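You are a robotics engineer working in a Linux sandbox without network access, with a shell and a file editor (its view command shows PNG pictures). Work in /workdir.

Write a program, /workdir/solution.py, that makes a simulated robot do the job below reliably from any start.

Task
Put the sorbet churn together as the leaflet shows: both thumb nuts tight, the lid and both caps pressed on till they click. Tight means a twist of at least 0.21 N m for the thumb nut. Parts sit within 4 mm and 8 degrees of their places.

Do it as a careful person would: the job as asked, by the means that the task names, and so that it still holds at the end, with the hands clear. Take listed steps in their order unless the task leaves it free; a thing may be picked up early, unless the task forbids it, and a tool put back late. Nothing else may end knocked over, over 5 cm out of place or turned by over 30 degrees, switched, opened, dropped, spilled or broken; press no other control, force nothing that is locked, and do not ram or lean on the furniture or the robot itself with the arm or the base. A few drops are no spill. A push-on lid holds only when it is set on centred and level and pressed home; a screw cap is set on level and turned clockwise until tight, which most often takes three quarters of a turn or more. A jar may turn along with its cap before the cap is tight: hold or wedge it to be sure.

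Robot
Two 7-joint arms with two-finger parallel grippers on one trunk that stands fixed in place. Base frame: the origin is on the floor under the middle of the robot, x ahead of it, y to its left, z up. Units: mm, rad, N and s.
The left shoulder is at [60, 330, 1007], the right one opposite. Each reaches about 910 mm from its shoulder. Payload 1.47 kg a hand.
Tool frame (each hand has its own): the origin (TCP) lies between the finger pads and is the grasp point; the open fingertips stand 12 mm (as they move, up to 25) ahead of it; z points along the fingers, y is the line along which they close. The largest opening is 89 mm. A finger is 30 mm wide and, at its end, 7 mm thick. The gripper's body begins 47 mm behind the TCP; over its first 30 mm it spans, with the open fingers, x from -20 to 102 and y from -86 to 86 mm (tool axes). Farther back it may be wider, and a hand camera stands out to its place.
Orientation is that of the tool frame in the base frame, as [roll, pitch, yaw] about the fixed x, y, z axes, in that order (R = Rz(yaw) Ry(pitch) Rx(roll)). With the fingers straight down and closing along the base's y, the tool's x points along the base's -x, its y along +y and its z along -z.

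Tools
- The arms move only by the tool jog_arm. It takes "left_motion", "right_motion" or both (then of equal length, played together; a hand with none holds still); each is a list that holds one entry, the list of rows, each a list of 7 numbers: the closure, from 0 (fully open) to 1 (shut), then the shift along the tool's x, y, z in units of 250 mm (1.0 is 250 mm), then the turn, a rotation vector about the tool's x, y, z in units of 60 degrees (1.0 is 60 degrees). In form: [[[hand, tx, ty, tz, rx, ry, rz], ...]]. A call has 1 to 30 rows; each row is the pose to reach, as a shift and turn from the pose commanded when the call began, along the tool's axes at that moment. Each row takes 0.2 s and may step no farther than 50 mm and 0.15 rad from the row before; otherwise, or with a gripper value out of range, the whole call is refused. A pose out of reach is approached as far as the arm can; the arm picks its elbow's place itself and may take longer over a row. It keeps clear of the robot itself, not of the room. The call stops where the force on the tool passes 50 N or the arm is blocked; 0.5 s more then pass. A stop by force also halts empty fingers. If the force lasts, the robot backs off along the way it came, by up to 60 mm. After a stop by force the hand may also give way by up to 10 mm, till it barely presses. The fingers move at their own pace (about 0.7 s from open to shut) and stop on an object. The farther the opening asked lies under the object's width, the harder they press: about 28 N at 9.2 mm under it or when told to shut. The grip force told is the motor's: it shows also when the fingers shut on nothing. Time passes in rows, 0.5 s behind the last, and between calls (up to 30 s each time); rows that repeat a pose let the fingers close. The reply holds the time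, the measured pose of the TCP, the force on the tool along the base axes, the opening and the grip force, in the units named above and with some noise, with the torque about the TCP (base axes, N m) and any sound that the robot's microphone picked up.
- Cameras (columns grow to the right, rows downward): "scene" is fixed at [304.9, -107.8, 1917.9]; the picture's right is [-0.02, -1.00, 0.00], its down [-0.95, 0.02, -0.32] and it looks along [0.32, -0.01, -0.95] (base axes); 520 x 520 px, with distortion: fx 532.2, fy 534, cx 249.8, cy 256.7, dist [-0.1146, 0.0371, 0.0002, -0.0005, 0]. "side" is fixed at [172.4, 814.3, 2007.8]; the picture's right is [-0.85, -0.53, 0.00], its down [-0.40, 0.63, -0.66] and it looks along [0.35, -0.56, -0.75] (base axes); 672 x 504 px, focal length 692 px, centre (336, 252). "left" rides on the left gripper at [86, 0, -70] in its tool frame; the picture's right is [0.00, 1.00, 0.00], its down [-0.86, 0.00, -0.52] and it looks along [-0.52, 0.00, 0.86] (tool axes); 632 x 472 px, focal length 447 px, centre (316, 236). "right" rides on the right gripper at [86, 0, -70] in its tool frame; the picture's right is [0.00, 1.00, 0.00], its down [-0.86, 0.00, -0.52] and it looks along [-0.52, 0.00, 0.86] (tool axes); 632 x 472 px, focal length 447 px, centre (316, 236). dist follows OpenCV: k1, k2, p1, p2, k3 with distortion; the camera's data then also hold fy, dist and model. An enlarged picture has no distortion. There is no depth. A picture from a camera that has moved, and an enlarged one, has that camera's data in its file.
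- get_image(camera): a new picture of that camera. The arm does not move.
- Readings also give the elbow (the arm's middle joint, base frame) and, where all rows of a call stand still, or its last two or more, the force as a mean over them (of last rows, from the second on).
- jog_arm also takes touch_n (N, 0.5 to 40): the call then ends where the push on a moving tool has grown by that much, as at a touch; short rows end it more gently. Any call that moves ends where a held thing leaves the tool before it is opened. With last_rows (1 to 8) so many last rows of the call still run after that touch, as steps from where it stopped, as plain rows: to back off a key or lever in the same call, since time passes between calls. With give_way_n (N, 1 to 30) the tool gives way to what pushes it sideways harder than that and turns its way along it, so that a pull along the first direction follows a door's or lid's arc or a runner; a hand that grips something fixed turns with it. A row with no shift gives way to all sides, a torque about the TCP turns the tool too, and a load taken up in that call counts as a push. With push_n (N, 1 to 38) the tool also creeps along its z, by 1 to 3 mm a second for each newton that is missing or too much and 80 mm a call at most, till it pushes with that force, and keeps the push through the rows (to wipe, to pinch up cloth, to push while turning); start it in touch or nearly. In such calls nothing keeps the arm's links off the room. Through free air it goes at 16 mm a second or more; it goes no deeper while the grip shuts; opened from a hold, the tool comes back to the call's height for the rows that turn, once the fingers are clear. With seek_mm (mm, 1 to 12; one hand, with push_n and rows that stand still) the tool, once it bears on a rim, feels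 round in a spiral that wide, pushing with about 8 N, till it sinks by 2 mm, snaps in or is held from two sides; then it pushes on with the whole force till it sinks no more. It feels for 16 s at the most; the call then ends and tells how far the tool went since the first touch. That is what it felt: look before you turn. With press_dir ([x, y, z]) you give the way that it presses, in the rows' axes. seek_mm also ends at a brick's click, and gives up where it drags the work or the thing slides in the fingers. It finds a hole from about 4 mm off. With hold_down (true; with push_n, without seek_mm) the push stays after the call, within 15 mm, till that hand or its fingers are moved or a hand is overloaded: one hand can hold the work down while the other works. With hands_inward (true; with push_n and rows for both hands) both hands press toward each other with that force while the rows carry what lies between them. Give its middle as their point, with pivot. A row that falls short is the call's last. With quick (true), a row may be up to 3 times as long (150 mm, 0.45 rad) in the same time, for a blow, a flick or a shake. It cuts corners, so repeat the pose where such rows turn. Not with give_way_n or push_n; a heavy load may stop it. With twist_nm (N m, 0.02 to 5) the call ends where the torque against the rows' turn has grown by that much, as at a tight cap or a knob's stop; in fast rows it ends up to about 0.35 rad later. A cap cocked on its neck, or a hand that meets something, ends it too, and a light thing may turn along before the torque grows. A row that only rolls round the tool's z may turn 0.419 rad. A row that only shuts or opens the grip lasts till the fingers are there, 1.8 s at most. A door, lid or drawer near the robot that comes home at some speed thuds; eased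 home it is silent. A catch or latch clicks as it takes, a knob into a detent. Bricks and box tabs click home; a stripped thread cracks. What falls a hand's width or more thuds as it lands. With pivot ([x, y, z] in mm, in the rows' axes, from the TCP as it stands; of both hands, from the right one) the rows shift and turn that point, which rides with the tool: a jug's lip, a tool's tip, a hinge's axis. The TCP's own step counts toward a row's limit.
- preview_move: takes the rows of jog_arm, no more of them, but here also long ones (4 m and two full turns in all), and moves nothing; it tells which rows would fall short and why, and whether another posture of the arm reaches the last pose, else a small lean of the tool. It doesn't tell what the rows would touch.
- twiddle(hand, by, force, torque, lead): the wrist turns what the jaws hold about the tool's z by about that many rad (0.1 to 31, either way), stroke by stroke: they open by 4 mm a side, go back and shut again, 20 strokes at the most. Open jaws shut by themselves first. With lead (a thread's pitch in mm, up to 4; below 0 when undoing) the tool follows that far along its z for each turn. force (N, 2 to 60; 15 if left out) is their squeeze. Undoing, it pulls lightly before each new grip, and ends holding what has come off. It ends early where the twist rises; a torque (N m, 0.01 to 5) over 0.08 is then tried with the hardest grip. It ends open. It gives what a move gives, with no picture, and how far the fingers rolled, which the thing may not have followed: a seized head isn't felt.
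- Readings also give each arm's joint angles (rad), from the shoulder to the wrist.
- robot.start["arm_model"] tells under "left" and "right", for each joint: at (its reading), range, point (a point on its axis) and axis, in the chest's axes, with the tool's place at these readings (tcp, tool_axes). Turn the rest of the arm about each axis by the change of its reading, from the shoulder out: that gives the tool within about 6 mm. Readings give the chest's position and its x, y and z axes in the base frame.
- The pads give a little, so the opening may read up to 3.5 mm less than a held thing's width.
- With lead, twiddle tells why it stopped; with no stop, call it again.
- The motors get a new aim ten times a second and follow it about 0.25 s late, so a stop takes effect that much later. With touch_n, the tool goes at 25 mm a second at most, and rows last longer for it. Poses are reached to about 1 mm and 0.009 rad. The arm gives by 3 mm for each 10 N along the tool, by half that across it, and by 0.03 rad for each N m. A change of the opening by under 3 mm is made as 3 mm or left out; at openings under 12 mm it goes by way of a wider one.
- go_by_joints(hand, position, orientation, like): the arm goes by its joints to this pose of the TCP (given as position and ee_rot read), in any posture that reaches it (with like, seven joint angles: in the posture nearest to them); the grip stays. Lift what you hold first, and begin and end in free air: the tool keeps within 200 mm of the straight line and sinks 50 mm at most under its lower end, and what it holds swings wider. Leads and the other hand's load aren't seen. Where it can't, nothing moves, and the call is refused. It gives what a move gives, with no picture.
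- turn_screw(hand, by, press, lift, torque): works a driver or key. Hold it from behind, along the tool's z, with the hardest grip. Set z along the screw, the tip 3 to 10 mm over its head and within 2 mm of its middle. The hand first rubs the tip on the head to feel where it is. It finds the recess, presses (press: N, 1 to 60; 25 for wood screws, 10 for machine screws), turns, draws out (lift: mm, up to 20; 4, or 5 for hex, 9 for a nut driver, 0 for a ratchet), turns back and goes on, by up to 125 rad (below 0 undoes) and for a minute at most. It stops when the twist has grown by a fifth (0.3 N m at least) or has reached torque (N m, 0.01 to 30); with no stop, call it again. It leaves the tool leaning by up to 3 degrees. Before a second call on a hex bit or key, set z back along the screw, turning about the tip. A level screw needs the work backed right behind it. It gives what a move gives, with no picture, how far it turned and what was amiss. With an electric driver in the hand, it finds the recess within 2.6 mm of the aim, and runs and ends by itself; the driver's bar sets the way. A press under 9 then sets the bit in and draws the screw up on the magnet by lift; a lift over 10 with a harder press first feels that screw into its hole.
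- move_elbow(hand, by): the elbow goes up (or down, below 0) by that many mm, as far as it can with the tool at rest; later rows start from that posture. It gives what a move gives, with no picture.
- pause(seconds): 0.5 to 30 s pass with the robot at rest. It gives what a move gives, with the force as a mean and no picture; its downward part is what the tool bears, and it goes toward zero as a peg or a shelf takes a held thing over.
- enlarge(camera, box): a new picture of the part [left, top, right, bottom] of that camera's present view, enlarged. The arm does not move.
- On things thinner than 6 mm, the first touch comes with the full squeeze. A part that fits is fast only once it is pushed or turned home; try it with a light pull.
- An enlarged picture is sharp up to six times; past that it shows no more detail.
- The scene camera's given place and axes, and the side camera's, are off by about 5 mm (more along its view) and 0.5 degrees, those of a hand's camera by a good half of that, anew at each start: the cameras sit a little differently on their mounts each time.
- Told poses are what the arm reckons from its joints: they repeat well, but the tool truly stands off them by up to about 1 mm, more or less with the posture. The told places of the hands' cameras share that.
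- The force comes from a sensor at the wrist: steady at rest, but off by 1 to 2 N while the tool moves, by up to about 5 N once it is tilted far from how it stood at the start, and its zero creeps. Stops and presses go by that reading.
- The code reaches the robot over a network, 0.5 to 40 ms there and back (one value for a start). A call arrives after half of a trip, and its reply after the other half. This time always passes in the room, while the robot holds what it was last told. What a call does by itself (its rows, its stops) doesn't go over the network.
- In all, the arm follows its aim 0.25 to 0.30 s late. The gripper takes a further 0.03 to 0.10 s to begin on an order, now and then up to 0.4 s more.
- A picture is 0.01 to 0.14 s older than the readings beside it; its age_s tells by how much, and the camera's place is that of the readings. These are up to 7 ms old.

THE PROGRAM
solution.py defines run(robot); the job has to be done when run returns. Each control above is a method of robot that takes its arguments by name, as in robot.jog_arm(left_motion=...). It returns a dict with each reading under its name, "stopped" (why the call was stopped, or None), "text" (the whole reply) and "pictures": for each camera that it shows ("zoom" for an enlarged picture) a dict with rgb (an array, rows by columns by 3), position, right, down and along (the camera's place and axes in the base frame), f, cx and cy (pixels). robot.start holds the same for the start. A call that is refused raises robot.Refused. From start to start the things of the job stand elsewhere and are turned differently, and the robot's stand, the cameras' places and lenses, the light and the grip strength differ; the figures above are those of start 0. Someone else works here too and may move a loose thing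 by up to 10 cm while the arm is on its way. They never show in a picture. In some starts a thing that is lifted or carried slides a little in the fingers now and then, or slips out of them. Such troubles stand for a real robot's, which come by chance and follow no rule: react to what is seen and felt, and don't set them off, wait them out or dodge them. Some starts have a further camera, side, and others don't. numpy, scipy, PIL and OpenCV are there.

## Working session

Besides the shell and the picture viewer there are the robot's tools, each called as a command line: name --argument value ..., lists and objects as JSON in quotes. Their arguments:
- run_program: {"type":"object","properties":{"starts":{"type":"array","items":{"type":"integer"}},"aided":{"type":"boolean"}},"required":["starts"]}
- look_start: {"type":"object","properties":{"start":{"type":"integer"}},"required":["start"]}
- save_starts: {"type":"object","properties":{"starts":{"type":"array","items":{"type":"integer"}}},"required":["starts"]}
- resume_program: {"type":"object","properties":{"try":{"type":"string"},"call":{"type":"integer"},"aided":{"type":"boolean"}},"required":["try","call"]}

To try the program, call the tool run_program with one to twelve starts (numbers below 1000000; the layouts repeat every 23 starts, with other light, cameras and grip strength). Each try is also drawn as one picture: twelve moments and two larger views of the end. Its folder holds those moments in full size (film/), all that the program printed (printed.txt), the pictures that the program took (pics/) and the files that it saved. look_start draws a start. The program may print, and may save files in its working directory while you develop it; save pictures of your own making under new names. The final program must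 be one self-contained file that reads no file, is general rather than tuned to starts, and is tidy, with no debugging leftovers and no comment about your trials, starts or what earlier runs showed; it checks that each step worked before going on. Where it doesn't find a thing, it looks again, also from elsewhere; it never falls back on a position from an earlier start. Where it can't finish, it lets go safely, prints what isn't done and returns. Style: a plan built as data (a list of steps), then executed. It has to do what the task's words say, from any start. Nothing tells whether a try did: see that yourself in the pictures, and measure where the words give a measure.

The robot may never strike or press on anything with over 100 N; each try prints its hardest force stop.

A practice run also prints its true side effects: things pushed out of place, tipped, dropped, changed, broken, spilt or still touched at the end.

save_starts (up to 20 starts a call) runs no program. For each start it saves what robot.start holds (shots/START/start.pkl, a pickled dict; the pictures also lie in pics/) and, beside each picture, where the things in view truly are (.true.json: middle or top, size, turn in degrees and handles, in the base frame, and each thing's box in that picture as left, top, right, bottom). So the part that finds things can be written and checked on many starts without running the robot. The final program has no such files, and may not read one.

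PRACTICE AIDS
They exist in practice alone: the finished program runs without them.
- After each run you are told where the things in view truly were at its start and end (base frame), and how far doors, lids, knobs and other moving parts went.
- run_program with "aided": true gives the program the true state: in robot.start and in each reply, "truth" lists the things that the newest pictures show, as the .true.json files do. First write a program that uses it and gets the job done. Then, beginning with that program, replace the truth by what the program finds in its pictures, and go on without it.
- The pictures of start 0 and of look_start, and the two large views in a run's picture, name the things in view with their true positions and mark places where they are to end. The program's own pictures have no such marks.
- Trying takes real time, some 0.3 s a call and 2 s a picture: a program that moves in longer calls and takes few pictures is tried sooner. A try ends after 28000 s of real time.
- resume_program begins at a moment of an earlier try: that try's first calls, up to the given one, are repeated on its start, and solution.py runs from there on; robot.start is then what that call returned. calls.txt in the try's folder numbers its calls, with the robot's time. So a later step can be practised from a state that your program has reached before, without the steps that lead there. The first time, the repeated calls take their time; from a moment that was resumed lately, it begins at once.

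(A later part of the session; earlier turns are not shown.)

```bash
cd /workdir; cat dev/load.py; echo ------; cat dev/o2.py; echo ------; cat dev/base0.py; echo ------; cat dev/base1.py; echo -----; cat tab.py
```

```text
import pickle,sys,json,time,glob
for f in sorted(glob.glob('/workdir/dev/p[0-9]_*.py')): exec(compile(open(f).read(),f,'exec'))
from PIL import Image
np.set_printoptions(precision=2,suppress=True,linewidth=170)
def overlay(view,items,k=1):
    im=cv2.resize((np.clip(view.rgb,0,1)*255).astype(np.uint8),None,fx=k,fy=k,interpolation=cv2.INTER_CUBIC)
    for shape,pose,*o in items:
        i,px,n=view.trace(shape,pose,*o)
        for p in px: cv2.circle(im,tuple(int(round(v)) for v in ((p+.5)*k-.5)*16),int(16*.8),(255,0,255),-1,cv2.LINE_AA,4)
    return im
def sheet(ims,out,cols=3,scale=1):
    h=max(i.shape[0] for i in ims);w=max(i.shape[1] for i in ims);rows=-(-len(ims)//cols)
    M=np.zeros((h*rows,w*cols,3),np.uint8)
    for k,i in enumerate(ims): M[k//cols*h:k//cols*h+i.shape[0],k%cols*w:k%cols*w+i.shape[1]]=i
    if scale!=1: M=cv2.resize(M,None,fx=scale,fy=scale,interpolation=cv2.INTER_AREA)
    Image.fromarray(M).save(out)
def start(s): return pickle.load(open(f'/workdir/shots/{s}/start.pkl','rb'))
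def true(s,cam='scene'): return json.load(open(f'/workdir/shots/{s}/pics/000_{cam}.true.json'))['things']
------
exec(open('/workdir/dev/load.py').read())
NAMES={'tub':'churn tub','canister':'steel canister','paddle':'churn paddle','lid':'canister lid','tray':'baking tray'}
ims=[]
for s in map(int,sys.argv[1:]):
    v=View(start(s)['pictures']['scene']);T=true(s);others=[];items=[];out=[]
    for kind in (LEAFLET,TRAY)+PARTS:
        t0=time.time()
        turns=all_turns(kind); area=((520,920),(-650,550))
        if kind is LEAFLET: area=((800,1100),(-300,600));turns=[t for t in turns if abs(yaw_of(t))<40]
        res=[]
        for p in itertools.islice(likely_poses(v,kind,turns,grid(*area,TABLE+(0 if kind in(LEAFLET,TRAY,TUB) else 4),kind.step),kind.step),8+4*kind.count):
            res.append(refine(v,kind,p,others,reaches=(1.5*kind.step,kind.step,2,1)))
        res.sort(key=lambda r:-r[1]);got=[]
        for p,q in res:
            if all(apart(p,g)>(200 if kind in(TRAY,LEAFLET) else 20) for g,_ in got): got.append((p,q))
        tt=[t for t in T if t['name']==NAMES.get(kind.name,kind.name)]
        txt=kind.name[-5:]+':'
        for p,q in got[:kind.count]:
            c=apply(p,(24.5,0,0)) if kind is CRANK else p[:3,3]
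            e=min([math.hypot(c[0]-t['centre'][0],c[1]-t['centre'][1]) for t in tt],default=-1)
            txt+=f'{q:.2f}'+(f'!{e:.0f} ' if e>22 and kind is not TRAY else ' ');others+=kind.shape.placed(p) if kind is not TRAY else [];items.append((kind.shape,p))
        txt+=f'({got[kind.count][1]:.2f})' if len(got)>kind.count else ''
        out.append(txt+(f'[{time.time()-t0:.0f}s]' if time.time()-t0>1.5 else ''))
    print(s,' '.join(out)); ims.append(overlay(v,items,2))
sheet(ims[:2],'/tmp/a.png',2,.9)
------
import math, time, pickle
import numpy as np
import cv2
from scipy.spatial.transform import Rotation as Rot
np.set_printoptions(precision=2, suppress=True, linewidth=160)
A=np.array
def orient(h,t=0.0,roll=0.0):
    h=math.radians(h);t=math.radians(t)
    u=A([math.cos(h),math.sin(h),0]);up=A([0,0,1.])
    z=math.sin(t)*u-math.cos(t)*up; x=math.cos(t)*u+math.sin(t)*up
    R=np.column_stack([x,np.cross(z,x),z])
    return R@Rot.from_rotvec([math.radians(roll),0,0]).as_matrix()
class Arm:
    def __init__(s,robot,name):
        s.robot=robot;s.name=name;s.take(robot.start);s.closure=0.0 if s.width>87 else 1.0
    def take(s,r):
        n=s.name
        if n+'_position' in r:
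            s.p=A(r[n+'_position'],float);s.R=Rot.from_euler('xyz',r[n+'_ee_rot']).as_matrix()
            s.width=r[n+'_width'];s.f=A(r[n+'_ft_force']);s.q=A(r[n+'_joint angles']);s.tq=A(r[n+'_ft_torque']);s.gf=r[n+'_grasp_force']
        s.r=r
        return r
    def rows(s,p,R,step=45,ang=0.14,n=None):
        d=s.R.T@(A(p,float)-s.p); w=Rot.from_matrix(s.R.T@R).as_rotvec()
        n=n or max(1,math.ceil(np.linalg.norm(d)/step),math.ceil(np.linalg.norm(w)/ang))
        return [[s.closure,*(d*k/n/250),*(w*k/n/(math.pi/3))] for k in range(1,n+1)]
    def jog(s,rows,**kw):
        rows=[[float(v) for v in r] for r in rows]
        return s.take(s.robot.jog_arm(**{s.name+'_motion':[rows]},**kw))
    def move(s,p,R=None,step=45,hold=0,**kw):
        R=s.R if R is None else R
        rows=s.rows(p,R,step); rows+= [rows[-1]]*hold
        r=s.jog(rows[:30],**kw)
        if len(rows)>30 and not r['stopped']: return s.move(p,R,step,hold,**kw)
        print(s.name,'move',A(p,float),'err',s.p-p,'rot',np.degrees(Rot.from_matrix(s.R@R.T).as_rotvec()),'f',s.f,'w',s.width,'t',r['time_s'],r['stopped'],extra(r))
        return r
    def grip(s,w):
        s.closure=float(np.clip(1-w/89,0,1)); r=s.jog([[s.closure,0,0,0,0,0,0]])
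        print(s.name,'grip',w,'->',s.width,s.gf,'f',s.f,extra(r)); return r
    def look(s):
        return s.robot.get_image(camera=s.name)
def extra(r):
    return ' | '.join(l for l in r['text'].split('\n') if not l.startswith(('left_','right_','time_s','chest')))
def truth(r,name):
    return [t for t in r.get('truth',[]) if t['name']==name]
def proj(c,P):
    d=A(P,float)-c['position']; z=d@c['along']
    x=d@c['right']/z;y=d@c['down']/z
    if 'dist' in c:
        k1,k2,p1,p2,k3=c['dist'];r2=x*x+y*y;g=1+k1*r2+k2*r2*r2+k3*r2**3
        x,y=x*g+2*p1*x*y+p2*(r2+2*x*x),y*g+p1*(r2+2*y*y)+2*p2*x*y
    return A([c['cx']+c['f']*x,c['cy']+c.get('fy',c['f'])*y]).T,z
def campose(a):
    R=a.R; al=R@A([-.5186,0,.855]);
    return dict(position=a.p+R@A([86,0,-70.]),right=R[:,1],down=R@A([-.855,0,-.5186]),along=al,f=447.4,cx=316,cy=236)
def zoom(robot,name,c,P,rad):
    u,z=proj(c,P);r=rad*c['f']/z;k=1.34 if name in('left','right','side') else 1
    W,H={'scene':(520,520),'side':(672,504)}.get(name,(632,472))
    b=[max(0,int(u[0]-r*k)),max(0,int(u[1]-r)),min(W,int(u[0]+r*k)),min(H,int(u[1]+r))]
    return robot.enlarge(camera=name,box=b)
def view(a,P,h,t,d):
    R=orient(h,t); al=R@A([-.5186,0,.855])
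    a.move(A(P,float)-d*al-R@A([86,0,-70.]),R)
def home(a):
    y=330 if a.name=='left' else -330
    a.move([480,y,1050],orient(180));a.move([480,y,1050],orient(90));a.move([500,y,1050],orient(0,20))
def extra(r):
    return ' | '.join(l for l in r['text'].split('\n') if not l.startswith(('left_','right_','time_s','chest','left joints','right joints')))
def home(a):
    y=330 if a.name=='left' else -330
    s=(1 if a.name=='left' else -1)*np.sign(a.q[6])
    a.move([480,y,1050],orient(180));a.move([480,y,1050],orient(90*s));a.move([500,y,1050],orient(0,20))
REC=[]
def rec(a,r,tag):
    c=list(r['pictures'].values())[0]
    REC.append(dict(tag=tag,hand=a.name,p=a.p.copy(),R=a.R.copy(),w=a.width,pic=c,q=a.q.copy()))
------
def tip(w): return math.sqrt(55**2-(w/2-9.035)**2)-30.04
def tr(robot,name,cam='scene'):
    r=robot.get_image(camera=cam); t=truth(r,name)
    for x in t: print('   truth',x['name'],x['centre'],x['yaw'],x['tilt'],x['foot_top_z'])
    return t
def settle(a,p,R,n=5):
    p=A(p,float);a.move(p,R,hold=1)
    for i in range(n-1):
        e=p-a.p; w=Rot.from_matrix(R@a.R.T).as_rotvec()
        if np.hypot(*e[:2])<0.3 and np.linalg.norm(w)<0.004: break
        k=1 if np.linalg.norm(e)>2 else .5
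        a.jog(a.rows(a.p+k*e,Rot.from_rotvec(k*w).as_matrix()@a.R)*2); print('   settle',a.p-p,np.degrees(Rot.from_matrix(a.R@R.T).as_rotvec()))
def down(a,dz,touch,step=4,**kw):
    rows=a.rows(a.p-[0,0,dz],a.R,step=step)
    r=a.jog(rows[:30],touch_n=touch,**kw); print('  down',a.p,'f',a.f,'tq',a.tq,'w',a.width,r['time_s'],extra(r)[-330:]); return r
def push(a,n,rows=8,**kw):
    d=a.R.T@A([0,0,-1.])
    r=a.jog([[a.closure,0,0,0,0,0,0]]*rows,push_n=n,press_dir=[float(v) for v in d],**kw); print('  push',n,kw,a.p,'f',a.f,'tq',a.tq,'w',a.width,r['time_s'],extra(r)[-330:]); return r
def pick(a,xy,ztip,w,h,t=0,open_=None,lift=1000):
    R=orient(h,t); p=A([*xy,ztip])-R[:,2]*0+A([0,0,0.])
    p=A([*xy,ztip+tip(w)*math.cos(math.radians(t))+16*math.sin(math.radians(t))])
    a.grip(open_ or min(89,w+16))
    a.move([p[0]-30,p[1],lift],R); a.move(p+[0,0,60],R); settle(a,p+[0,0,40],R,1); down(a,40,8,step=10)
    a.grip(0); a.move(a.p+[0,0,30],R); held=a.p-[0,0,30]
    a.move([a.p[0]-15,a.p[1],min(lift,900)],R); return held,R

def show(robot,c=(632,-47,860),rad=110):
    r=robot.get_image(camera='side')
    for x in r['truth']:
        if np.hypot(x['centre'][0]-c[0],x['centre'][1]-c[1])<130 and 'pack' not in x['name']: print('   truth',x['name'],x['centre'],x['yaw'],x['tilt'],x['foot_top_z'],{k:v for k,v in x.items() if k not in('name','centre','yaw','tilt','foot_top_z','size','box')})
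    zoom(robot,'side',r['pictures']['side'],c,rad)
-----
import json,pickle,sys
for s in range(23):
    try: d=pickle.load(open(f'shots/{s}/start.pkl','rb'))
    except: continue
    t=json.load(open(f'shots/{s}/pics/000_scene.true.json'))['things']
    print(s,list(d['pictures'].keys()),d['left_position'],d['right_position'],d['chest position'],d['pictures']['scene']['position'])
    print('   ',' '.join(f"{x['name'].split()[-1][:4] if 'cap' not in x['name'] else x['name'][:3]}({x['centre'][0]:.0f},{x['centre'][1]:.0f},{x['foot_top_z'][0]:.0f};{x['yaw']:.0f}{'' if not x['tilt'] else ' T%d'%x['tilt']})" for x in t))
    if s<20: print('   ',{x['name'][-5:]:x['size'] for x in t} if s<3 else '')
```

```bash
cd /workdir; python3 tab.py | grep -v "^    {" | cut -c1-620; cat dev/e11.py; cat shots/0/pics/000_scene.true.json | head -c 1500
```

```text
0 ['scene', 'right', 'left', 'side'] [486.2, 620.7, 1021.8] [382.7, -259.4, 1120.5] [0.1, 0.1, 1007.0] [ 304.9 -107.8 1917.9]
    tub(627,-128,740;-148) cani(749,-482,744;-94) pack(645,-314,744;-4) pack(642,-364,744;-4) pack(639,-414,744;-4) pack(635,-464,744;-4) padd(758,-357,744;-94) bar(770,160,744;-90) cran(598,121,744;-115) grip(678,125,744;126) lid(657,259,744;63) nut(710,170,744;-90) nut(852,209,740;-135) red(710,52,744;-90) gre(648,65,744;-90)
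1 ['scene', 'right', 'left', 'side'] [458.1, 274.7, 1020.4] [369.3, -129.2, 1119.1] [-0.1, -0.1, 1006.9] [ 410.9   70.3 1799.4]
    tub(758,32,740;82) cani(724,-325,744;-88) pack(604,-169,744;2) pack(606,-219,744;2) pack(607,-269,744;2) pack(609,-319,744;2) padd(720,-200,744;-88) bar(770,310,744;-90) cran(596,296,744;-90) grip(643,252,744;-110) lid(660,393,744;88) nut(824,253,740;-38) nut(699,284,744;-47) red(710,202,744;-90) gre(648,215,744;-90) tray(688,320,740;-90)
2 ['scene', 'right', 'left', 'side'] [433.2, 161.8, 1054.5] [263.9, -541.7, 1018.9] [0.0, -0.1, 1007.0] [ 526.3 -467.1 1892.1]
    tub(648,-65,740;-179) cani(730,-415,744;-89) pack(613,-257,744;1) pack(613,-307,744;1) pack(614,-357,744;1) pack(615,-406,744;1) padd(728,-290,744;-89) bar(770,210,744;-90) cran(600,250,744;-94) grip(671,238,744;102) lid(680,310,744;-90) nut(585,343,744;-147) nut(854,263,740;-23) red(710,102,744;-90) gre(648,115,744;-90) tray(688,220,740;-90)
3 ['scene', 'right', 'left', 'side'] [428.5, 174.3, 1052.3] [374.2, -114.4, 1124.9] [0.1, 0.1, 1007.0] [ 233.   277.9 2166.5]
    tub(669,61,740;-178) cani(720,-347,744;-84) pack(590,-200,744;6) pack(595,-249,744;6) pack(600,-299,744;6) pack(605,-349,744;6) padd(708,-223,744;-84) bar(770,310,744;-90) cran(593,426,744;99) grip(677,266,744;28) lid(680,410,744;-90) nut(852,292,740;82) nut(611,279,744;70) red(710,202,744;-90) gre(648,215,744;-90) tray(688,320,740;-90)
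    
4 ['scene', 'right', 'left', 'side'] [347.8, 608.7, 1101.1] [354.0, -167.6, 1109.1] [-0.0, 0.0, 1006.8] [ 300.7  276.5 1918.7]
    tub(758,13,740;177) cani(714,-353,744;-97) pack(620,-179,744;-7) pack(614,-229,744;-7) pack(608,-278,744;-7) pack(601,-328,744;-7) padd(730,-229,744;-97) bar(770,303,744;-86) cran(597,276,744;-86) grip(645,270,744;-173) lid(641,405,744;133) nut(858,260,740;80) nut(706,243,744;-72) red(717,191,744;-86) gre(654,199,744;-86)
    
5 ['scene', 'right', 'left', 'side'] [350.3, 606.2, 1121.0] [442.6, -134.6, 1049.8] [0.2, -0.1, 1007.1] [ 373.9  244.6 1963.1]
    tub(678,-17,740;-71) cani(786,-382,744;-78) pack(639,-250,744;12) pack(650,-299,744;12) pack(660,-348,744;12) pack(671,-397,744;12) padd(759,-260,744;-78) bar(770,260,744;-90) cran(595,349,744;117) grip(751,392,744;106) lid(680,360,744;-90) nut(684,248,744;165) nut(846,249,740;-85) red(710,152,744;-90) gre(648,165,744;-90) tray(724,-334,740;-78)
    
6 ['scene', 'right', 'left', 'side'] [359.0, 596.8, 1098.7] [270.6, -535.1, 1047.1] [-0.2, -0.1, 1007.1] [ 396.5 -217.2 2014.7]
    tub(644,-13,740;27) cani(813,-380,744;-65) pack(641,-285,744;25) pack(662,-330,744;25) pack(683,-375,744;25) pack(705,-420,744;25) padd(760,-267,744;-65) bar(770,260,744;-90) cran(596,246,744;-90) grip(820,297,740;-80) lid(660,362,744;-94) nut(770,398,744;-60) nut(698,235,744;135) red(710,152,744;-90) gre(648,165,744;-90)
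    
7 ['scene', 'right', 'left', 'side'] [438.1, 148.5, 1046.1] [258.6, -545.9, 1113.3] [-0.3, -0.0, 1007.0] [ 258.7 -223.2 1905.8]
    tub(679,-69,740;9) cani(750,-437,744;-79) pack(607,-301,744;11) pack(616,-350,744;11) pack(625,-400,744;11) pack(635,-449,744;11) padd(726,-314,744;-79) bar(770,210,744;-90) cran(609,221,744;89) grip(819,294,740;-119) lid(680,310,744;-90) nut(589,297,744;-90) nut(715,177,744;1) red(710,102,744;-90) gre(648,115,744;-90) tray(688,220,740;-90)
    
8 ['scene', 'right', 'left', 'side'] [437.7, 681.7, 995.8] [275.4, -530.1, 1118.2] [-0.1, -0.2, 1006.7] [ 250.5 -137.7 2024.3]
    tub(702,-26,740;-171) cani(725,-400,744;-100) pack(638,-223,744;-10) pack(630,-272,744;-10) pack(622,-322,744;-10) pack(614,-371,744;-10) padd(746,-277,744;-100) bar(770,260,744;-90) cran(596,246,744;-90) grip(848,211,740;104) lid(672,298,744;-177) nut(842,265,740;-73) nut(636,389,744;52) red(710,152,744;-90) gre(648,165,744;-90)
    
9 ['scene', 'right', 'left', 'side'] [522.9, 93.1, 1036.5] [300.8, -650.1, 1030.3] [-0.1, 0.1, 1007.0] [ 393.8 -314.8 1910.3]
    tub(717,-195,740;-176) cani(789,-516,744;-71) pack(627,-403,744;19) pack(644,-450,744;19) pack(660,-498,744;19) pack(677,-545,744;19) padd(747,-398,744;-71) bar(792,118,744;-87) cran(609,127,744;-100) grip(620,237,744;-115) lid(696,213,744;-87) nut(733,75,744;-66) nut(777,254,744;-42) red(738,7,744;-87) gre(676,16,744;-87) tray(709,123,740;-87)
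    
10 ['scene', 'right', 'left', 'side'] [394.4, 550.4, 1059.6] [397.2, -310.9, 1078.3] [0.0, -0.1, 1006.9] [ 671.7   90.6 1990.5]
    tub(633,-137,740;-173) cani(741,-469,744;-77) pack(593,-339,744;13) pack(604,-387,744;13) pack(615,-436,744;13) pack(626,-485,744;13) padd(713,-347,744;-77) bar(770,160,744;-90) cran(858,136,740;-92) grip(845,206,740;128) lid(653,268,744;178) nut(617,174,744;-32) nut(678,111,744;-22) red(710,52,744;-90) gre(648,65,744;-90) tray(679,-422,740;-77)
    
11 ['scene', 'right', 'left', 'side'] [449.2, 113.3, 1044.9] [305.8, -646.2, 1044.4] [0.1, -0.0, 1006.9] [ 635.6  -61.5 2318.9]
    tub(595,-118,740;-98) cani(820,-474,744;-65) pack(648,-378,744;25) pack(669,-423,744;25) pack(690,-469,744;25) pack(711,-514,744;25) padd(767,-361,744;-65) bar(770,160,744;-90) cran(611,138,744;86) grip(671,181,744;-175) lid(680,260,744;-90) nut(832,143,740;-40) nut(588,210,744;-11) red(710,52,744;-90) gre(648,65,744;-90) tray(688,170,740;-90)
    
12 ['scene', 'right', 'left', 'side'] [335.4, 620.6, 1087.8] [376.7, -108.0, 1105.8] [-0.0, 0.1, 1006.9] [ 597.3  275.1 1963.6]
    tub(682,43,740;-157) cani(721,-318,744;-89) pack(603,-160,744;1) pack(604,-210,744;1) pack(605,-260,744;1) pack(606,-310,744;1) padd(719,-193,744;-89) bar(770,310,744;-90) cran(596,296,744;-90) grip(653,310,744;-90) lid(653,416,744;-156) nut(853,337,740;-88) nut(710,260,744;-90) red(710,202,744;-90) gre(648,215,744;-90)
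    
13 ['scene', 'right', 'left', 'side'] [487.1, 620.5, 1036.1] [308.4, -644.4, 1085.6] [0.0, -0.1, 1007.1] [ 672.8  131.2 2104.2]
    tub(654,-131,740;-171) cani(733,-469,744;-93) pack(627,-303,744;-3) pack(624,-353,744;-3) pack(621,-403,744;-3) pack(619,-453,744;-3) padd(740,-344,744;-93) bar(770,160,744;-90) cran(596,146,744;-90) grip(642,120,744;163) lid(620,266,744;91) nut(682,183,744;1) nut(855,198,740;176) red(710,52,744;-90) gre(648,65,744;-90)
    
14 ['scene', 'right', 'left', 'side'] [423.2, 186.8, 1066.4] [268.7, -537.0, 1064.4] [-0.1, 0.2, 1006.8] [ 387.2 -127.4 1963.9]
    tub(632,-47,740;-91) cani(738,-402,744;-99) pack(651,-225,744;-9) pack(643,-274,744;-9) pack(635,-324,744;-9) pack(626,-373,744;-9) padd(759,-278,744;-99) bar(784,303,744;-70) cran(625,231,744;-70) grip(673,291,744;137) lid(666,367,744;-70) nut(583,318,744;-39) nut(716,229,744;13) red(764,181,744;-70) gre(702,173,744;-70) tray(704,285,740;-70)
    
15 ['scene', 'right', 'left', 'side'] [453.5, 664.0, 1073.0] [265.7, -539.9, 1021.2] [-0.1, -0.1, 1007.1] [ 216.9  136.5 2007.3]
    tub(682,-56,740;10) cani(719,-387,744;-89) pack(602,-228,744;1) pack(603,-278,744;1) pack(603,-328,744;1) pack(604,-378,744;1) padd(718,-262,744;-89) bar(770,210,744;-90) cran(598,170,744;89) grip(825,200,740;30) lid(619,329,743;-75 T2) nut(641,231,744;-169) nut(824,252,740;89) red(710,102,744;-90) gre(648,115,744;-90)
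    
16 ['scene', 'right', 'left', 'side'] [370.9, 582.5, 1071.2] [260.2, -544.5, 1116.0] [0.1, -0.1, 1007.1] [ 391.6  159.9 2037.7]
    tub(699,-80,740;89) cani(751,-423,744;-80) pack(611,-284,744;10) pack(620,-334,744;10) pack(628,-383,744;10) pack(636,-432,744;10) padd(730,-300,744;-80) bar(773,203,744;-88) cran(600,181,744;-88) grip(640,221,744;129) lid(679,299,744;-88) nut(690,153,744;46) nut(598,302,744;76) red(718,92,744;-88) gre(655,103,744;-88)
    
17 ['scene', 'right', 'left', 'side'] [441.8, 677.3, 994.6] [272.3, -532.6, 1106.5] [0.3, 0.1, 1007.1] [ 267.5   27.5 2051.3]
    tub(730,-9,740;-87) cani(725,-386,744;-95) pack(623,-217,744;-5) pack(619,-266,744;-5) pack(615,-316,744;-5) pack(611,-366,744;-5) padd(735,-261,744;-95) bar(770,260,744;-90) cran(642,239,744;84) grip(706,284,744;-164) lid(624,373,744;123) nut(856,322,740;141) nut(710,210,744;-90) red(710,152,744;-90) gre(648,165,744;-90)
    
18 ['scene', 'right', 'left', 'side'] [452.5, 230.3, 1016.5] [421.3, -191.2, 1033.9] [-0.1, 0.1, 1007.1] [ 399.7   31.5 1802.1]
    tub(697,32,740;170) cani(783,-326,744;-74) pack(629,-203,744;16) pack(643,-251,744;16) pack(656,-299,744;16) pack(670,-348,744;16) padd(750,-206,744;-74) bar(770,310,744;-90) cran(609,306,744;174) grip(659,254,744;-130) lid(616,410,744;34) nut(849,277,740;-71) nut(710,260,744;-90) red(710,202,744;-90) gre(648,215,744;-90) tray(688,320,740;-90)
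    
19 ['scene', 'right', 'left', 'side'] [404.8, 222.6, 1080.9] [434.9, -158.6, 1042.7] [-0.0, -0.1, 1006.9] [ 722.7   74.1 1831.3]
    tub(665,-33,740;-14) cani(749,-360,744;-89) pack(630,-203,744;1) pack(631,-253,744;1) pack(633,-303,744;1) pack(634,-353,744;1) padd(746,-235,744;-89) bar(784,262,744;-91) cran(609,219,744;-89) grip(609,370,744;110) lid(696,364,744;-91) nut(658,259,744;-41) nut(732,272,744;-155) red(721,156,744;-91) gre(659,170,744;-91) tray(698,-301,740;-89)
    
def twid(a,**kw):
    r=a.take(a.robot.twiddle(hand=a.name,**kw)); print('  twiddle',kw,a.p,'f',a.f,'tq',a.tq,'w',a.width,a.q[6],r['time_s'],extra(r)); return r
def yaw(a): return math.degrees(math.atan2(a.R[1,0],a.R[0,0]))
def unwind(a,h):
    for k in range(2):
        if abs(a.q[6])>1.8: a.move(a.p,Rot.from_rotvec([0,0,-np.sign(a.q[6])*1.2]).as_matrix()@a.R)
    settle(a,[a.p[0],a.p[1],884+5+24.8],orient(h))
def state(robot):
    r=robot.get_image(camera='left');return [(t['name'][-3:],t['centre'],t['yaw'],t['tilt']) for t in r['truth'] if ('nut' in t['name'] and t['centre'][2]>800) or 'tub' in t['name']]
def turn(a,b,n,d):
    for k in range(n):
        a.jog([[1,0,0,0,0,0,d/60]]*4);b.take(a.r);t0=a.tq[2];ts=[]
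        for j in range(3): ts.append(a.take(a.robot.pause(seconds=.5))['left_ft_torque'][2])
        print('turn',round(yaw(a),1),t0,ts,a.f,a.width,'|',b.f,state(a.robot),extra(a.r))
def run(robot):
    a=Arm(robot,'left');a.closure=1-40/89;b=Arm(robot,'right')
    unwind(a,0)
    R=orient(-91,-10);P=A([630.5,-134,896])-R[:,2]*24
    b.grip(0);b.move([550,-280,1020],R);b.move(P-R[:,2]*50,R);settle(b,P+[0,0,10],R);down(b,16,4,step=2);push(b,15,rows=4,hold_down=True)
    robot.get_image(camera='right')
    for i in range(3):
        r=twid(a,by=31,force=15,lead=1.25,torque=0.32);print(state(robot));print(b.take(r) and (b.f,b.tq))
        if 'stopped' in extra(r): break
    unwind(a,40)
    a.grip(0);print(a.tq,state(robot))
    turn(a,b,14,3);turn(a,b,10,-4);turn(a,b,12,4)
{"time_s": 0.0, "things": [{"name": "churn tub", "centre": [627.0, -128.0, 818.0], "size": [198.0, 150.0, 156.0], "yaw": -148.0, "tilt": 0, "foot_top_z": [740.0, 896.0], "box": [218, 233, 288, 324]}, {"name": "steel canister", "centre": [749.0, -482.0, 794.0], "size": [80.0, 80.0, 100.0], "yaw": -94.0, "tilt": 0, "foot_top_z": [744.0, 844.0], "box": [384, 204, 429, 252]}, {"name": "freezer pack", "centre": [645.0, -314.0, 790.0], "size": [44.0, 14.0, 92.0], "yaw": -4.0, "tilt": 0, "foot_top_z": [744.0, 836.0], "box": [330, 258, 343, 288]}, {"name": "freezer pack", "centre": [642.0, -364.0, 790.0], "size": [44.0, 14.0, 92.0], "yaw": -4.0, "tilt": 0, "foot_top_z": [744.0, 836.0], "box": [352, 259, 365, 289]}, {"name": "freezer pack", "centre": [639.0, -414.0, 790.0], "size": [44.0, 14.0, 92.0], "yaw": -4.0, "tilt": 0, "foot_top_z": [744.0, 836.0], "box": [374, 261, 389, 289]}, {"name": "freezer pack", "centre": [635.0, -464.0, 790.0], "size": [44.0, 14.0, 92.0], "yaw": -4.0, "tilt": 0, "foot_top_z": [744.0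, 836.0], "box": [396, 262, 411, 291]}, {"name": "churn paddle", "centre": [758.0, -357.0, 821.0], "size": [71.0, 71.0, 153.0], "yaw": -94.0, "tilt": 0, "foot_top_z": [744.0, 897.0], "box": [333, 206, 369, 248]}, {"name": "cross bar", "centre": [770.0, 160.0, 750.0], "size": [206.0, 30.0, 12.0], "yaw": -90.0, "tilt": 0, "foot_top_z": [744.0, 756.0], "box": [86, 224, 174, 238]}, {"name": "crank", "centre": [598.0, 121.0, 772.0], "size": [75.0, 26.0, 56.0], "yaw": -115.0, "tilt"
```

View /workdir/start0/pics/000_side.png

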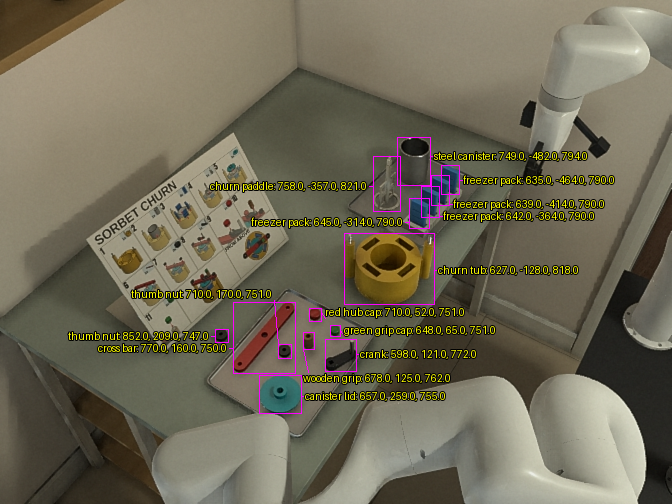

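```bash
cd /workdir; ls runs; ls runs/* | head -60; for f in dev/e4.py dev/e5.py dev/e6.py dev/e7.py; do echo "--- $f"; cat $f; done
```

```text
002_start0
003_start4
004_start19
005_start7
006_start14
007_start14
008_start14
009_start14
010_start14
011_start14
012_start14
013_start14
014_start14
015_start14
runs/002_start0:
calls.txt
film
film.png
pics
printed.txt
solution.py

runs/003_start4:
calls.txt
film
film.png
pics
printed.txt
solution.py

runs/004_start19:
calls.txt
film
film.png
pics
printed.txt
solution.py

runs/005_start7:
calls.txt
film
film.png
pics
printed.txt
rec.pkl
solution.py

runs/006_start14:
calls.txt
film
film.png
pics
printed.txt
solution.py

runs/007_start14:
calls.txt
film
film.png
pics
printed.txt
solution.py

runs/008_start14:
calls.txt
film
film.png
pics
printed.txt
solution.py

runs/009_start14:
calls.txt
film
--- dev/e4.py
def tip(w): return math.sqrt(55**2-(w/2-9.035)**2)-30.04
def tr(robot,name,cam='scene'):
    r=robot.get_image(camera=cam); t=truth(r,name)
    for x in t: print('   truth',x['name'],x['centre'],x['yaw'],x['tilt'],x['foot_top_z'])
    return t
def settle(a,p,R,n=2):
    for i in range(n): a.move(p,R,hold=1)
def down(a,dz,touch,step=4,**kw):
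    rows=a.rows(a.p-[0,0,dz],a.R,step=step)
    r=a.jog(rows[:30],touch_n=touch,**kw); print('  down',a.p,'f',a.f,'tq',a.tq,'w',a.width,r['time_s'],r['stopped'],extra(r)); return r
def push(a,n,rows=8,**kw):
    d=a.R.T@A([0,0,-1.])
    r=a.jog([[a.closure,0,0,0,0,0,0]]*rows,push_n=n,press_dir=[float(v) for v in d],**kw); print('  push',n,kw,a.p,'f',a.f,'tq',a.tq,'w',a.width,r['time_s'],r['stopped'],extra(r)); return r
def pick(a,xy,ztip,w,h,t=0,open_=None,lift=1000):
    R=orient(h,t); p=A([*xy,ztip])-R[:,2]*0+A([0,0,0.])
    p=A([*xy,ztip+tip(w)*math.cos(math.radians(t))+16*math.sin(math.radians(t))])
    a.grip(open_ or min(89,w+16))
    a.move([p[0]-30,p[1],lift],R); a.move(p+[0,0,60],R); settle(a,p+[0,0,40],R,1); down(a,40,8,step=10)
    a.grip(0); a.move(a.p+[0,0,30],R); held=a.p-[0,0,30]
    a.move([a.p[0]-15,a.p[1],min(lift,900)],R); return held,R
def run(robot):
    L=Arm(robot,'left');Rr=Arm(robot,'right')
    home(L);home(Rr)
    L.move([340,380,1080],orient(0))
    for p,h,t in (([600,-200,950],0,0),([650,-100,900],20,15),([650,-100,880],20,15),([651,-100,880],20,15),([651,-100.5,880],20,15),([651,-100.5,880],21,15),([560,-300,950],90,0)):
        settle(Rr,p,orient(h,t),3)
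    r=robot.get_image(camera='right');print(r.keys(),r['pictures']['right'].keys())
    a=Rr
    held,R=pick(a,(738,-402),824,80,0,10)
    tr(robot,'steel canister'); print(a.p)
    dz=held[2]-744
    a.move([690,-380,1030],R);a.move([632,-47,1030],R);settle(a,[632,-47,834+dz],R)
    down(a,90,6,step=5); push(a,10)
    a.grip(89); a.move([a.p[0],a.p[1],1000],R)
    tr(robot,'steel canister');tr(robot,'churn tub')
    for (xy,yaw) in (((651,-225),-91+45),((643,-274),-91+135),((635,-324),-91+225),((626,-373),-91+315)):
        held,R=pick(a,xy,744+78,44,81,0,lift=950)
        dz=held[2]-744
        c=A([632,-47])+55.3*A([math.cos(math.radians(yaw)),math.sin(math.radians(yaw))])
        h=(yaw+90)%180-90
        a.move([a.p[0],a.p[1],1020],R);R=orient(h);a.move([*c,1020],R);settle(a,[*c,830+dz],R)
        down(a,90,6,step=5)
        if a.p[2]-dz>770: push(a,10,seek_mm=4)
        print('SEAT',a.p[2]-dz-740)
        a.grip(56);a.move([a.p[0],a.p[1],950],R)
    held,R=pick(a,(759,-278),744+106,12.5,0,15,lift=1000)
    dz=held[2]-744
    a.move([680,-278,1080],R);R=orient(8,15);a.move([632,-47,1080],R);settle(a,[632,-47,862+dz],R)
    down(a,120,6,step=5)
    if a.p[2]-dz>770: push(a,10,seek_mm=4)
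    print('SEAT',a.p[2]-dz-740)
    a.grip(40);a.move([a.p[0],a.p[1],1000],R);a.move([340,-380,1080],orient(0))
    r=robot.get_image(camera='side')
    for x in r['truth']: print('   truth',x['name'],x['centre'],x['yaw'],x['tilt'],x['foot_top_z'])
    zoom(robot,'side',r['pictures']['side'],[632,-47,820],120)
--- dev/e5.py
def run(robot):
    L=Arm(robot,'left');Rr=Arm(robot,'right');a=L
    held,R=pick(a,(666,367),744+11,28,0,0,lift=900)
    dz=held[2]-744
    a.move([640,300,970],R);R=orient(-20);a.move([632,-47,970],R);settle(a,[631.7,-47,914+dz],R)
    down(a,30,5,step=3);settle(a,[631.7,-47,858+dz],R);down(a,20,5,step=2);print('SEAT',a.p[2]-dz-740)
    for n in (10,15,20,25,30,35):
        r=push(a,n,rows=5);print('SEAT',a.p[2]-dz-740)
        if 'click' in r['text']: break
    a.grip(44);a.move([a.p[0],a.p[1],980],R);a.move([500,300,1000],R);show(robot)
    held,R=pick(a,(773.7,331.2),744+2,30,-70,0,lift=900)
    dz=held[2]-744
    a.move([640,300,970],R);R=orient(-91);a.move([632.5,-17,970],R);settle(a,[632.5,-17,914+dz],R)
    robot.get_image(camera='left')
    down(a,14,5,step=3);settle(a,[632.5,-17,898+dz],R);down(a,40,5,step=2);print('SEAT',a.p[2]-dz-740)
    if a.p[2]-dz-740>135: push(a,10,seek_mm=3);print('SEAT',a.p[2]-dz-740)
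    a.grip(44);a.move([a.p[0],a.p[1],980],R);a.move([500,300,1000],orient(0));show(robot)
    a.move([500,300,1001],orient(0))
--- dev/e6.py
def twid(a,**kw):
    r=a.take(a.robot.twiddle(hand=a.name,**kw)); print('  twiddle',kw,a.p,'f',a.f,'tq',a.tq,'w',a.width,a.q[6],r['time_s'],extra(r),[k for k in r if not k.startswith(('left','right'))]); return r
def run(robot):
    L=Arm(robot,'left');Rr=Arm(robot,'right');a=L
    held,R=pick(a,(716,229),744+3,27.5,0,0,lift=900)
    dz=held[2]-744
    a.move([600,300,970],R);R=orient(0);a.move([633.5,41,970],R);settle(a,[633.5,41,902+dz],R)
    robot.get_image(camera='left')
    down(a,20,4,step=2);print('SEAT',a.p[2]-dz-740)
    push(a,5,rows=3);print('SEAT',a.p[2]-dz-740)
    if a.p[2]-dz-740>155: push(a,8,seek_mm=3);print('SEAT',a.p[2]-dz-740)
    robot.get_image(camera='left')
    twid(a,by=3,force=15,lead=1.25,torque=0.3);print('SEAT',a.p[2]-dz-740)
    tr(robot,'thumb nut','left')
    for i in range(3):
        r=twid(a,by=31,force=15,lead=1.25,torque=0.3);print('SEAT',a.p[2]-dz-740)
        tr(robot,'thumb nut','left')
        if 'twist' in extra(r): break
    a.grip(44);a.move([a.p[0],a.p[1],980],R);a.move([500,300,1000],orient(0));show(robot)
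    a.move([500,300,1001],orient(0))
--- dev/e7.py
def twid(a,**kw):
    r=a.take(a.robot.twiddle(hand=a.name,**kw)); print('  twiddle',kw,a.p,'f',a.f,'tq',a.tq,'w',a.width,a.q[6],r['time_s'],extra(r)); return r
def yaw(a): return math.degrees(math.atan2(a.R[1,0],a.R[0,0]))
def unwind(a,h):
    for k in range(2):
        if abs(a.q[6])>1.8: a.move(a.p,Rot.from_rotvec([0,0,-np.sign(a.q[6])*1.2]).as_matrix()@a.R)
    settle(a,[a.p[0],a.p[1],884+5+24.8],orient(h))
def run(robot):
    a=Arm(robot,'left');a.closure=1-40/89
    print(a.p,yaw(a))
    unwind(a,0)
    for i in range(3):
        r=twid(a,by=31,force=8,lead=1.25,torque=0.07);tr(robot,'thumb nut','left')
        if 'stopped' in extra(r): break
    unwind(a,40)
    a.grip(0);print(a.tq)
    for k in range(12):
        a.jog([[1,0,0,0,0,0,2/60]]*3);print('turn',round(yaw(a),1),a.tq,a.f,a.p,extra(a.r))
        if abs(a.tq[2])>.33: break
    r=robot.get_image(camera='left');print([(t['name'],t['centre'],t['yaw']) for t in r['truth'] if 'nut' in t['name'] or 'tub' in t['name']])
    a.grip(40);a.grip(0)
    for k in range(8):
        a.jog([[1,0,0,0,0,0,-1/60]]*3);print('back',round(yaw(a),1),a.tq,a.f,a.p,extra(a.r))
    r=robot.get_image(camera='left');print([(t['name'],t['centre'],t['yaw']) for t in r['truth'] if 'nut' in t['name'] or 'tub' in t['name']])
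    a.grip(40);a.grip(0)
    for k in range(25):
        a.jog([[1,0,0,0,0,0,3/60]]*3);print('turn',round(yaw(a),1),a.tq,a.f,a.p,extra(a.r))
        if abs(a.tq[2])>1: break
    r=robot.get_image(camera='left');print([(t['name'],t['centre'],t['yaw']) for t in r['truth'] if 'nut' in t['name'] or 'tub' in t['name']])
```

```bash
cd /workdir; cat runs/*/printed.txt | grep -E "^ +(down|push|twiddle)" | sed -E 's/\[[^]]*\]//g; s/-?[0-9]+\.?[0-9]*/N/g' | cut -c1-420 | sort | uniq -c | sort -rn | head -24; echo; cat runs/*/printed.txt | grep -E " move " | sed -E 's/\[[^]]*\]//g; s/-?[0-9]+\.?[0-9]*/N/g' | cut -c1-300 | sort | uniq -c | sort -rn | head -14; grep -h truth runs/012_start14/printed.txt | tail -5; tail -12 runs/012_start14/printed.txt | cut -c1-400; tail -3 runs/006_start14/calls.txt | cut -c1-300
```

```text
     16   push N {}  f  tq  w N N 
     10   down  f  tq  w N N 
      8   down  f  tq  w N N stopped in row N (left hand): the force on the tool changed by as much as was asked; the commanded pose now lies on the row's line, as far along as the tool got
      6   down  f  tq  w N N stopped in row N (right hand): the force on the tool changed by as much as was asked; the commanded pose now lies on the row's line, as far along as the tool got stopped in row N (right hand): the force on the tool changed by as much as was asked; the commanded pose now lies on the row's line, as far along as the tool got
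      6   down  f  tq  w N N None 
      3   twiddle {'by': N, 'force': N, 'lead': N, 'torque': N}  f  tq  w N N N fingers rolled: N | strokes: N | stopped: the twist at the wrist rose to the torque asked for
      3   twiddle {'by': N, 'force': N, 'lead': N, 'torque': N}  f  tq  w N N N fingers rolled: N | strokes: N | stopped: the jaws are shut, and hold nothing 
      3   twiddle {'by': N, 'force': N, 'lead': N, 'torque': N}  f  tq  w N N N fingers rolled: N | strokes: N 
      2   push N {}  f  tq  w N N heard: snap
      1   twiddle {'by': N, 'force': N, 'lead': N, 'torque': N}  f  tq  w N N N heard: thud | fingers rolled: N | strokes: N 
      1   twiddle {'by': N, 'force': N, 'lead': N, 'torque': N}  f  tq  w N N N fingers rolled: N | strokes: N | stopped: the twist at the wrist rose to the torque asked for 
      1   twiddle {'by': N, 'force': N, 'lead': N, 'torque': N}  f  tq  w N N N fingers rolled: N | strokes: N
      1   push N {}  f  tq  w N N None 
      1   push N {'seek_mm': N}  f  tq  w N N the left tool went since the first touch:  | heard: snap | stopped in row N (left hand): it sank and bears again, or is held from two sides; the commanded pose is now the measured one
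      1   push N {'seek_mm': N}  f  tq  w N N the left tool went since the first touch: 
      1   push N {'hold_down': True}  f  tq  w N N 
      1   down  f  tq  w N N stopped in row N (right hand): the force on the tool changed by as much as was asked; the commanded pose now lies on the row's line, as far along as the tool got

    128 left move  err  rot  f  w N t N None 
    122 right move  err  rot  f  w N t N None 
     22 left move  err  rot  f  w N t N None left hand out of reach, approached as far as the arm can: row N (row N: joint N at its end (N is at the shoulder); short by N mm and N rad)
      7 left move  err  rot  f  w N t N None left joints allow a turn about the tool's z of: 
      5 right move  err  rot  f  w N t N None right joints allow a turn about the tool's z of: 
      5 left move  err  rot  f  w N t N None hardest press of base, trunk or arm so far: N N | stops so far: N
      4 right move  err  rot  f  w N t N None hardest press of base, trunk or arm so far: N N | stops so far: N
      4 left move  err  rot  f  w N t N None left hand out of reach, approached as far as the arm can: row N (row N: the arm is stretched; short by N mm and N rad)
      2 right move  err  rot  f  w N t N None right hand out of reach, approached as far as the arm can: row N (row N: the arm is stretched; short by N mm and N rad)
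      2 right move  err  rot  f  w N t N None right hand out of reach, approached as far as the arm can: row N (row N: joint N at its end (N is at the shoulder); short by N mm and N rad)
      1 right move  err  rot  f  w N t N stopped in row N (right hand): the arm was blocked (forearm on something outside); the commanded pose is now the measured one the right forearm leant on something, up to N N | hardest press of base, trunk or arm so far: N N | stops so far: N | stopped in row N (right
      1 right move  err  rot  f  w N t N None right hand out of reach, approached as far as the arm can: row N (row N: the arm would meet the robot's body; short by N mm and N rad)
      1 right move  err  rot  f  w N t N None right hand out of reach, approached as far as the arm can: row N (row N: the arm can't take that pose from this posture; short by N mm and N rad)
   truth wooden grip [632.0, -97.0, 912.0] 137.0 2 [894.0, 931.0] {}
   truth canister lid [633.0, -44.0, 859.0] -91.0 0 [848.0, 870.0] {}
   truth thumb nut [637.0, 44.0, 891.0] -10.0 0 [884.0, 899.0] {}
   truth red hub cap [633.0, -43.0, 910.0] -72.0 0 [902.0, 917.0] {}
   truth green grip cap [632.0, -97.0, 939.0] -69.0 2 [931.0, 947.0] {}
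left move [ 500.  300. 1030.] err [-0.7 -0.2  0.4] rot [-0.32 -0.    0.17] f [ 0.  -0.3 -0.1] w 39.6 t 612.7 None 
   truth churn tub [632.0, -44.0, 818.0] -93.0 0 [740.0, 896.0] {}
   truth steel canister [633.0, -44.0, 804.0] -101.0 0 [754.0, 854.0] {}
   truth churn paddle [633.0, -43.0, 835.0] -91.0 0 [758.0, 911.0] {}
   truth cross bar [633.0, -43.0, 878.0] -93.0 0 [872.0, 884.0] {}
   truth crank [633.0, -68.0, 913.0] -91.0 2 [884.0, 942.0] {}
   truth wooden grip [632.0, -97.0, 912.0] 137.0 2 [894.0, 931.0] {}
   truth canister lid [633.0, -44.0, 859.0] -91.0 0 [848.0, 870.0] {}
   truth thumb nut [637.0, 44.0, 891.0] -10.0 0 [884.0, 899.0] {}
   truth red hub cap [633.0, -43.0, 910.0] -72.0 0 [902.0, 917.0] {}
   truth green grip cap [632.0, -97.0, 939.0] -69.0 2 [931.0, 947.0] {}
left move [ 500.  300. 1031.] err [ 1.2 -0.5  0.3] rot [ 0.32  0.11 -0.29] f [0.4 0.  0.2] w 39.6 t 613.5 None 
124 196.3 s jog_arm
125 196.3 s get_image
126 196.4 s enlarge
```

```bash
cd /workdir; ls runs/012_start14/pics runs/007_start14/pics | head -40; cat runs/005_start7/solution.py | sed -n '/def run/,$p' | head -50; cat runs/004_start19/solution.py | sed -n '/def run/,$p' | head -40
```

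```text
runs/007_start14/pics:
190_side.json
190_side.png
191_zoom.json
191_zoom.png
207_left.json
207_left.png
215_side.json
215_side.png
216_zoom.json
216_zoom.png

runs/012_start14/pics:
277_left.json
277_left.png
285_side.json
285_side.png
286_zoom.json
286_zoom.png
303_left.json
303_left.png
317_side.json
317_side.png
318_zoom.json
318_zoom.png
319_side.json
319_side.png
336_left.json
336_left.png
342_side.json
342_side.png
343_zoom.json
343_zoom.png
344_side.json
344_side.png
361_left.json
361_left.png
368_side.json
368_side.png
369_zoom.json
def run(robot):
    L=Arm(robot,'left');Rr=Arm(robot,'right');T={}
    for t in robot.start['truth']: T.setdefault(t['name'],[]).append(A(t['centre']))
    home(L);home(Rr)
    L.move([640,330,900],orient(0,30))
    for w in (89,60,44,28,14,0):
        L.grip(w); rec(L,L.look(),'fingers')
    for n,rad in [('canister lid',55),('crank',50),('wooden grip',26),('thumb nut',20),('red hub cap',20),('green grip cap',18),('cross bar',100)]:
        for h,t in ((0,31),(-45,0),(20,65)):
            view(L,T[n][0],h,t,220 if t<60 else 250)
            rec(L,zoom(robot,'left',campose(L),T[n][0],rad),n)
    for h,t in ((-30,31),(-90,20),(20,10),(-40,50),(-140,5)):
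        view(L,T['churn tub'][0],h,t,270); rec(L,L.look(),'churn tub')
    L.move([550,400,1050],orient(0,30))
    for h,t in ((30,31),(90,20),(-20,10),(40,50),(140,5)):
        view(Rr,T['churn tub'][0],h,t,270); rec(Rr,Rr.look(),'churn tub')
    Rr.move([560,-200,1000],orient(0,20))
    for w in (89,60,44,28,14,0):
        Rr.grip(w); rec(Rr,Rr.look(),'fingers')
    for n,rad in [('churn paddle',85),('steel canister',70),('freezer pack',70)]:
        for h,t in ((0,31),(10,70),(70,5)):
            view(Rr,T[n][0]+A([0,0,20]),h,t,290)
            rec(Rr,zoom(robot,'right',campose(Rr),T[n][0],rad),n)
            if n=='churn paddle': rec(Rr,zoom(robot,'right',campose(Rr),T[n][0]+A([0,0,60]),22),n)
    pickle.dump((REC,robot.start['truth']),open('rec.pkl','wb'))
    L.move([600,300,1050],orient(0,0));Rr.move([500,-500,1050],orient(0,20))
    sd=robot.start['pictures']['side']; print(sd['position'],sd['along'])
    hd=math.degrees(math.atan2(sd['along'][1],sd['along'][0]))
    for w in (89,28):
        L.grip(w); L.move([560,150,1050],orient(hd,-25)); rec(L,zoom(robot,'side',sd,L.p-70*L.R[:,2],120),'gripper')
        L.move([560,150,1050],orient(hd+90,0)); rec(L,zoom(robot,'side',sd,L.p-70*L.R[:,2],120),'gripper')
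    pickle.dump((REC,robot.start['truth']),open('rec.pkl','wb'))
def run(robot):
    L=Arm(robot,'left');Rr=Arm(robot,'right');T={}
    for t in robot.start['truth']: T.setdefault(t['name'],[]).append(A(t['centre']))
    sc=robot.start['pictures']['scene']
    home(L);home(Rr)
    L.move([740,150,1150],orient(-15,90))
    for w in (89,28,0):
        L.grip(w); zoom(robot,'scene',sc,L.p-60*L.R[:,2],120); L.look()
    L.move(L.p,L.R@Rot.from_rotvec([0,0,1.57]).as_matrix()); zoom(robot,'scene',sc,L.p-60*L.R[:,2],120)
    L.move(L.p,orient(-15,90));L.grip(89)
    L.move([600,330,1000],orient(0,30))
    for n,rad in [('canister lid',55),('crank',55),('wooden grip',28),('thumb nut',22),('red hub cap',22),('green grip cap',22),('cross bar',90)]:
        for h,t in ((0,31),(0,-8) if n in('crank','canister lid','wooden grip') else (-20,70)):
            if t==70: 
                view(L,T[n][0],h,t,250)
            else: view(L,T[n][0],h,t,260)
            zoom(robot,'left',campose(L),T[n][0],rad)
    L.move([550,400,1050],orient(0,30))
    for n,rad in [('churn paddle',85),('steel canister',70),('freezer pack',70),('churn tub',110)]:
        for h,t in ((0,31),(10,80),(-30,80) if n!='churn tub' else (50,70)):
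            view(Rr,T[n][0]+A([0,0,20]),h,t,310)
            zoom(robot,'right',campose(Rr),T[n][0],rad)
            if n=='churn paddle': zoom(robot,'right',campose(Rr),T[n][0]+A([0,0,60]),22)
            if n=='churn tub' and t>31: zoom(robot,'right',campose(Rr),T[n][0]+A([85,-21,60]),25)
    Rr.move([600,-100,1000],orient(30,20))
    c=T['churn tub'][0]; h=-14+90
    u=A([math.cos(math.radians(h-90-90)),math.sin(math.radians(h-90-90)),0])
    g=c+58*u;g[2]=880
    R=orient(-14,0)
    Rr.move(g+A([0,0,100]),R);Rr.grip(60);g[2]=805;Rr.move(g,R,touch_n=8);Rr.grip(0)
    Rr.move(g+A([0,0,8]),R,hold=3);print(Rr.tq);Rr.look()
    Rr.move(g+A([-60,-30,8]),orient(-54),step=20);print(Rr.tq)
    Rr.move(g+A([-60,-30,0]),orient(-54));Rr.grip(60);Rr.move(Rr.p+A([0,0,150]))
    print(robot.get_image(camera='scene')['truth'])
```

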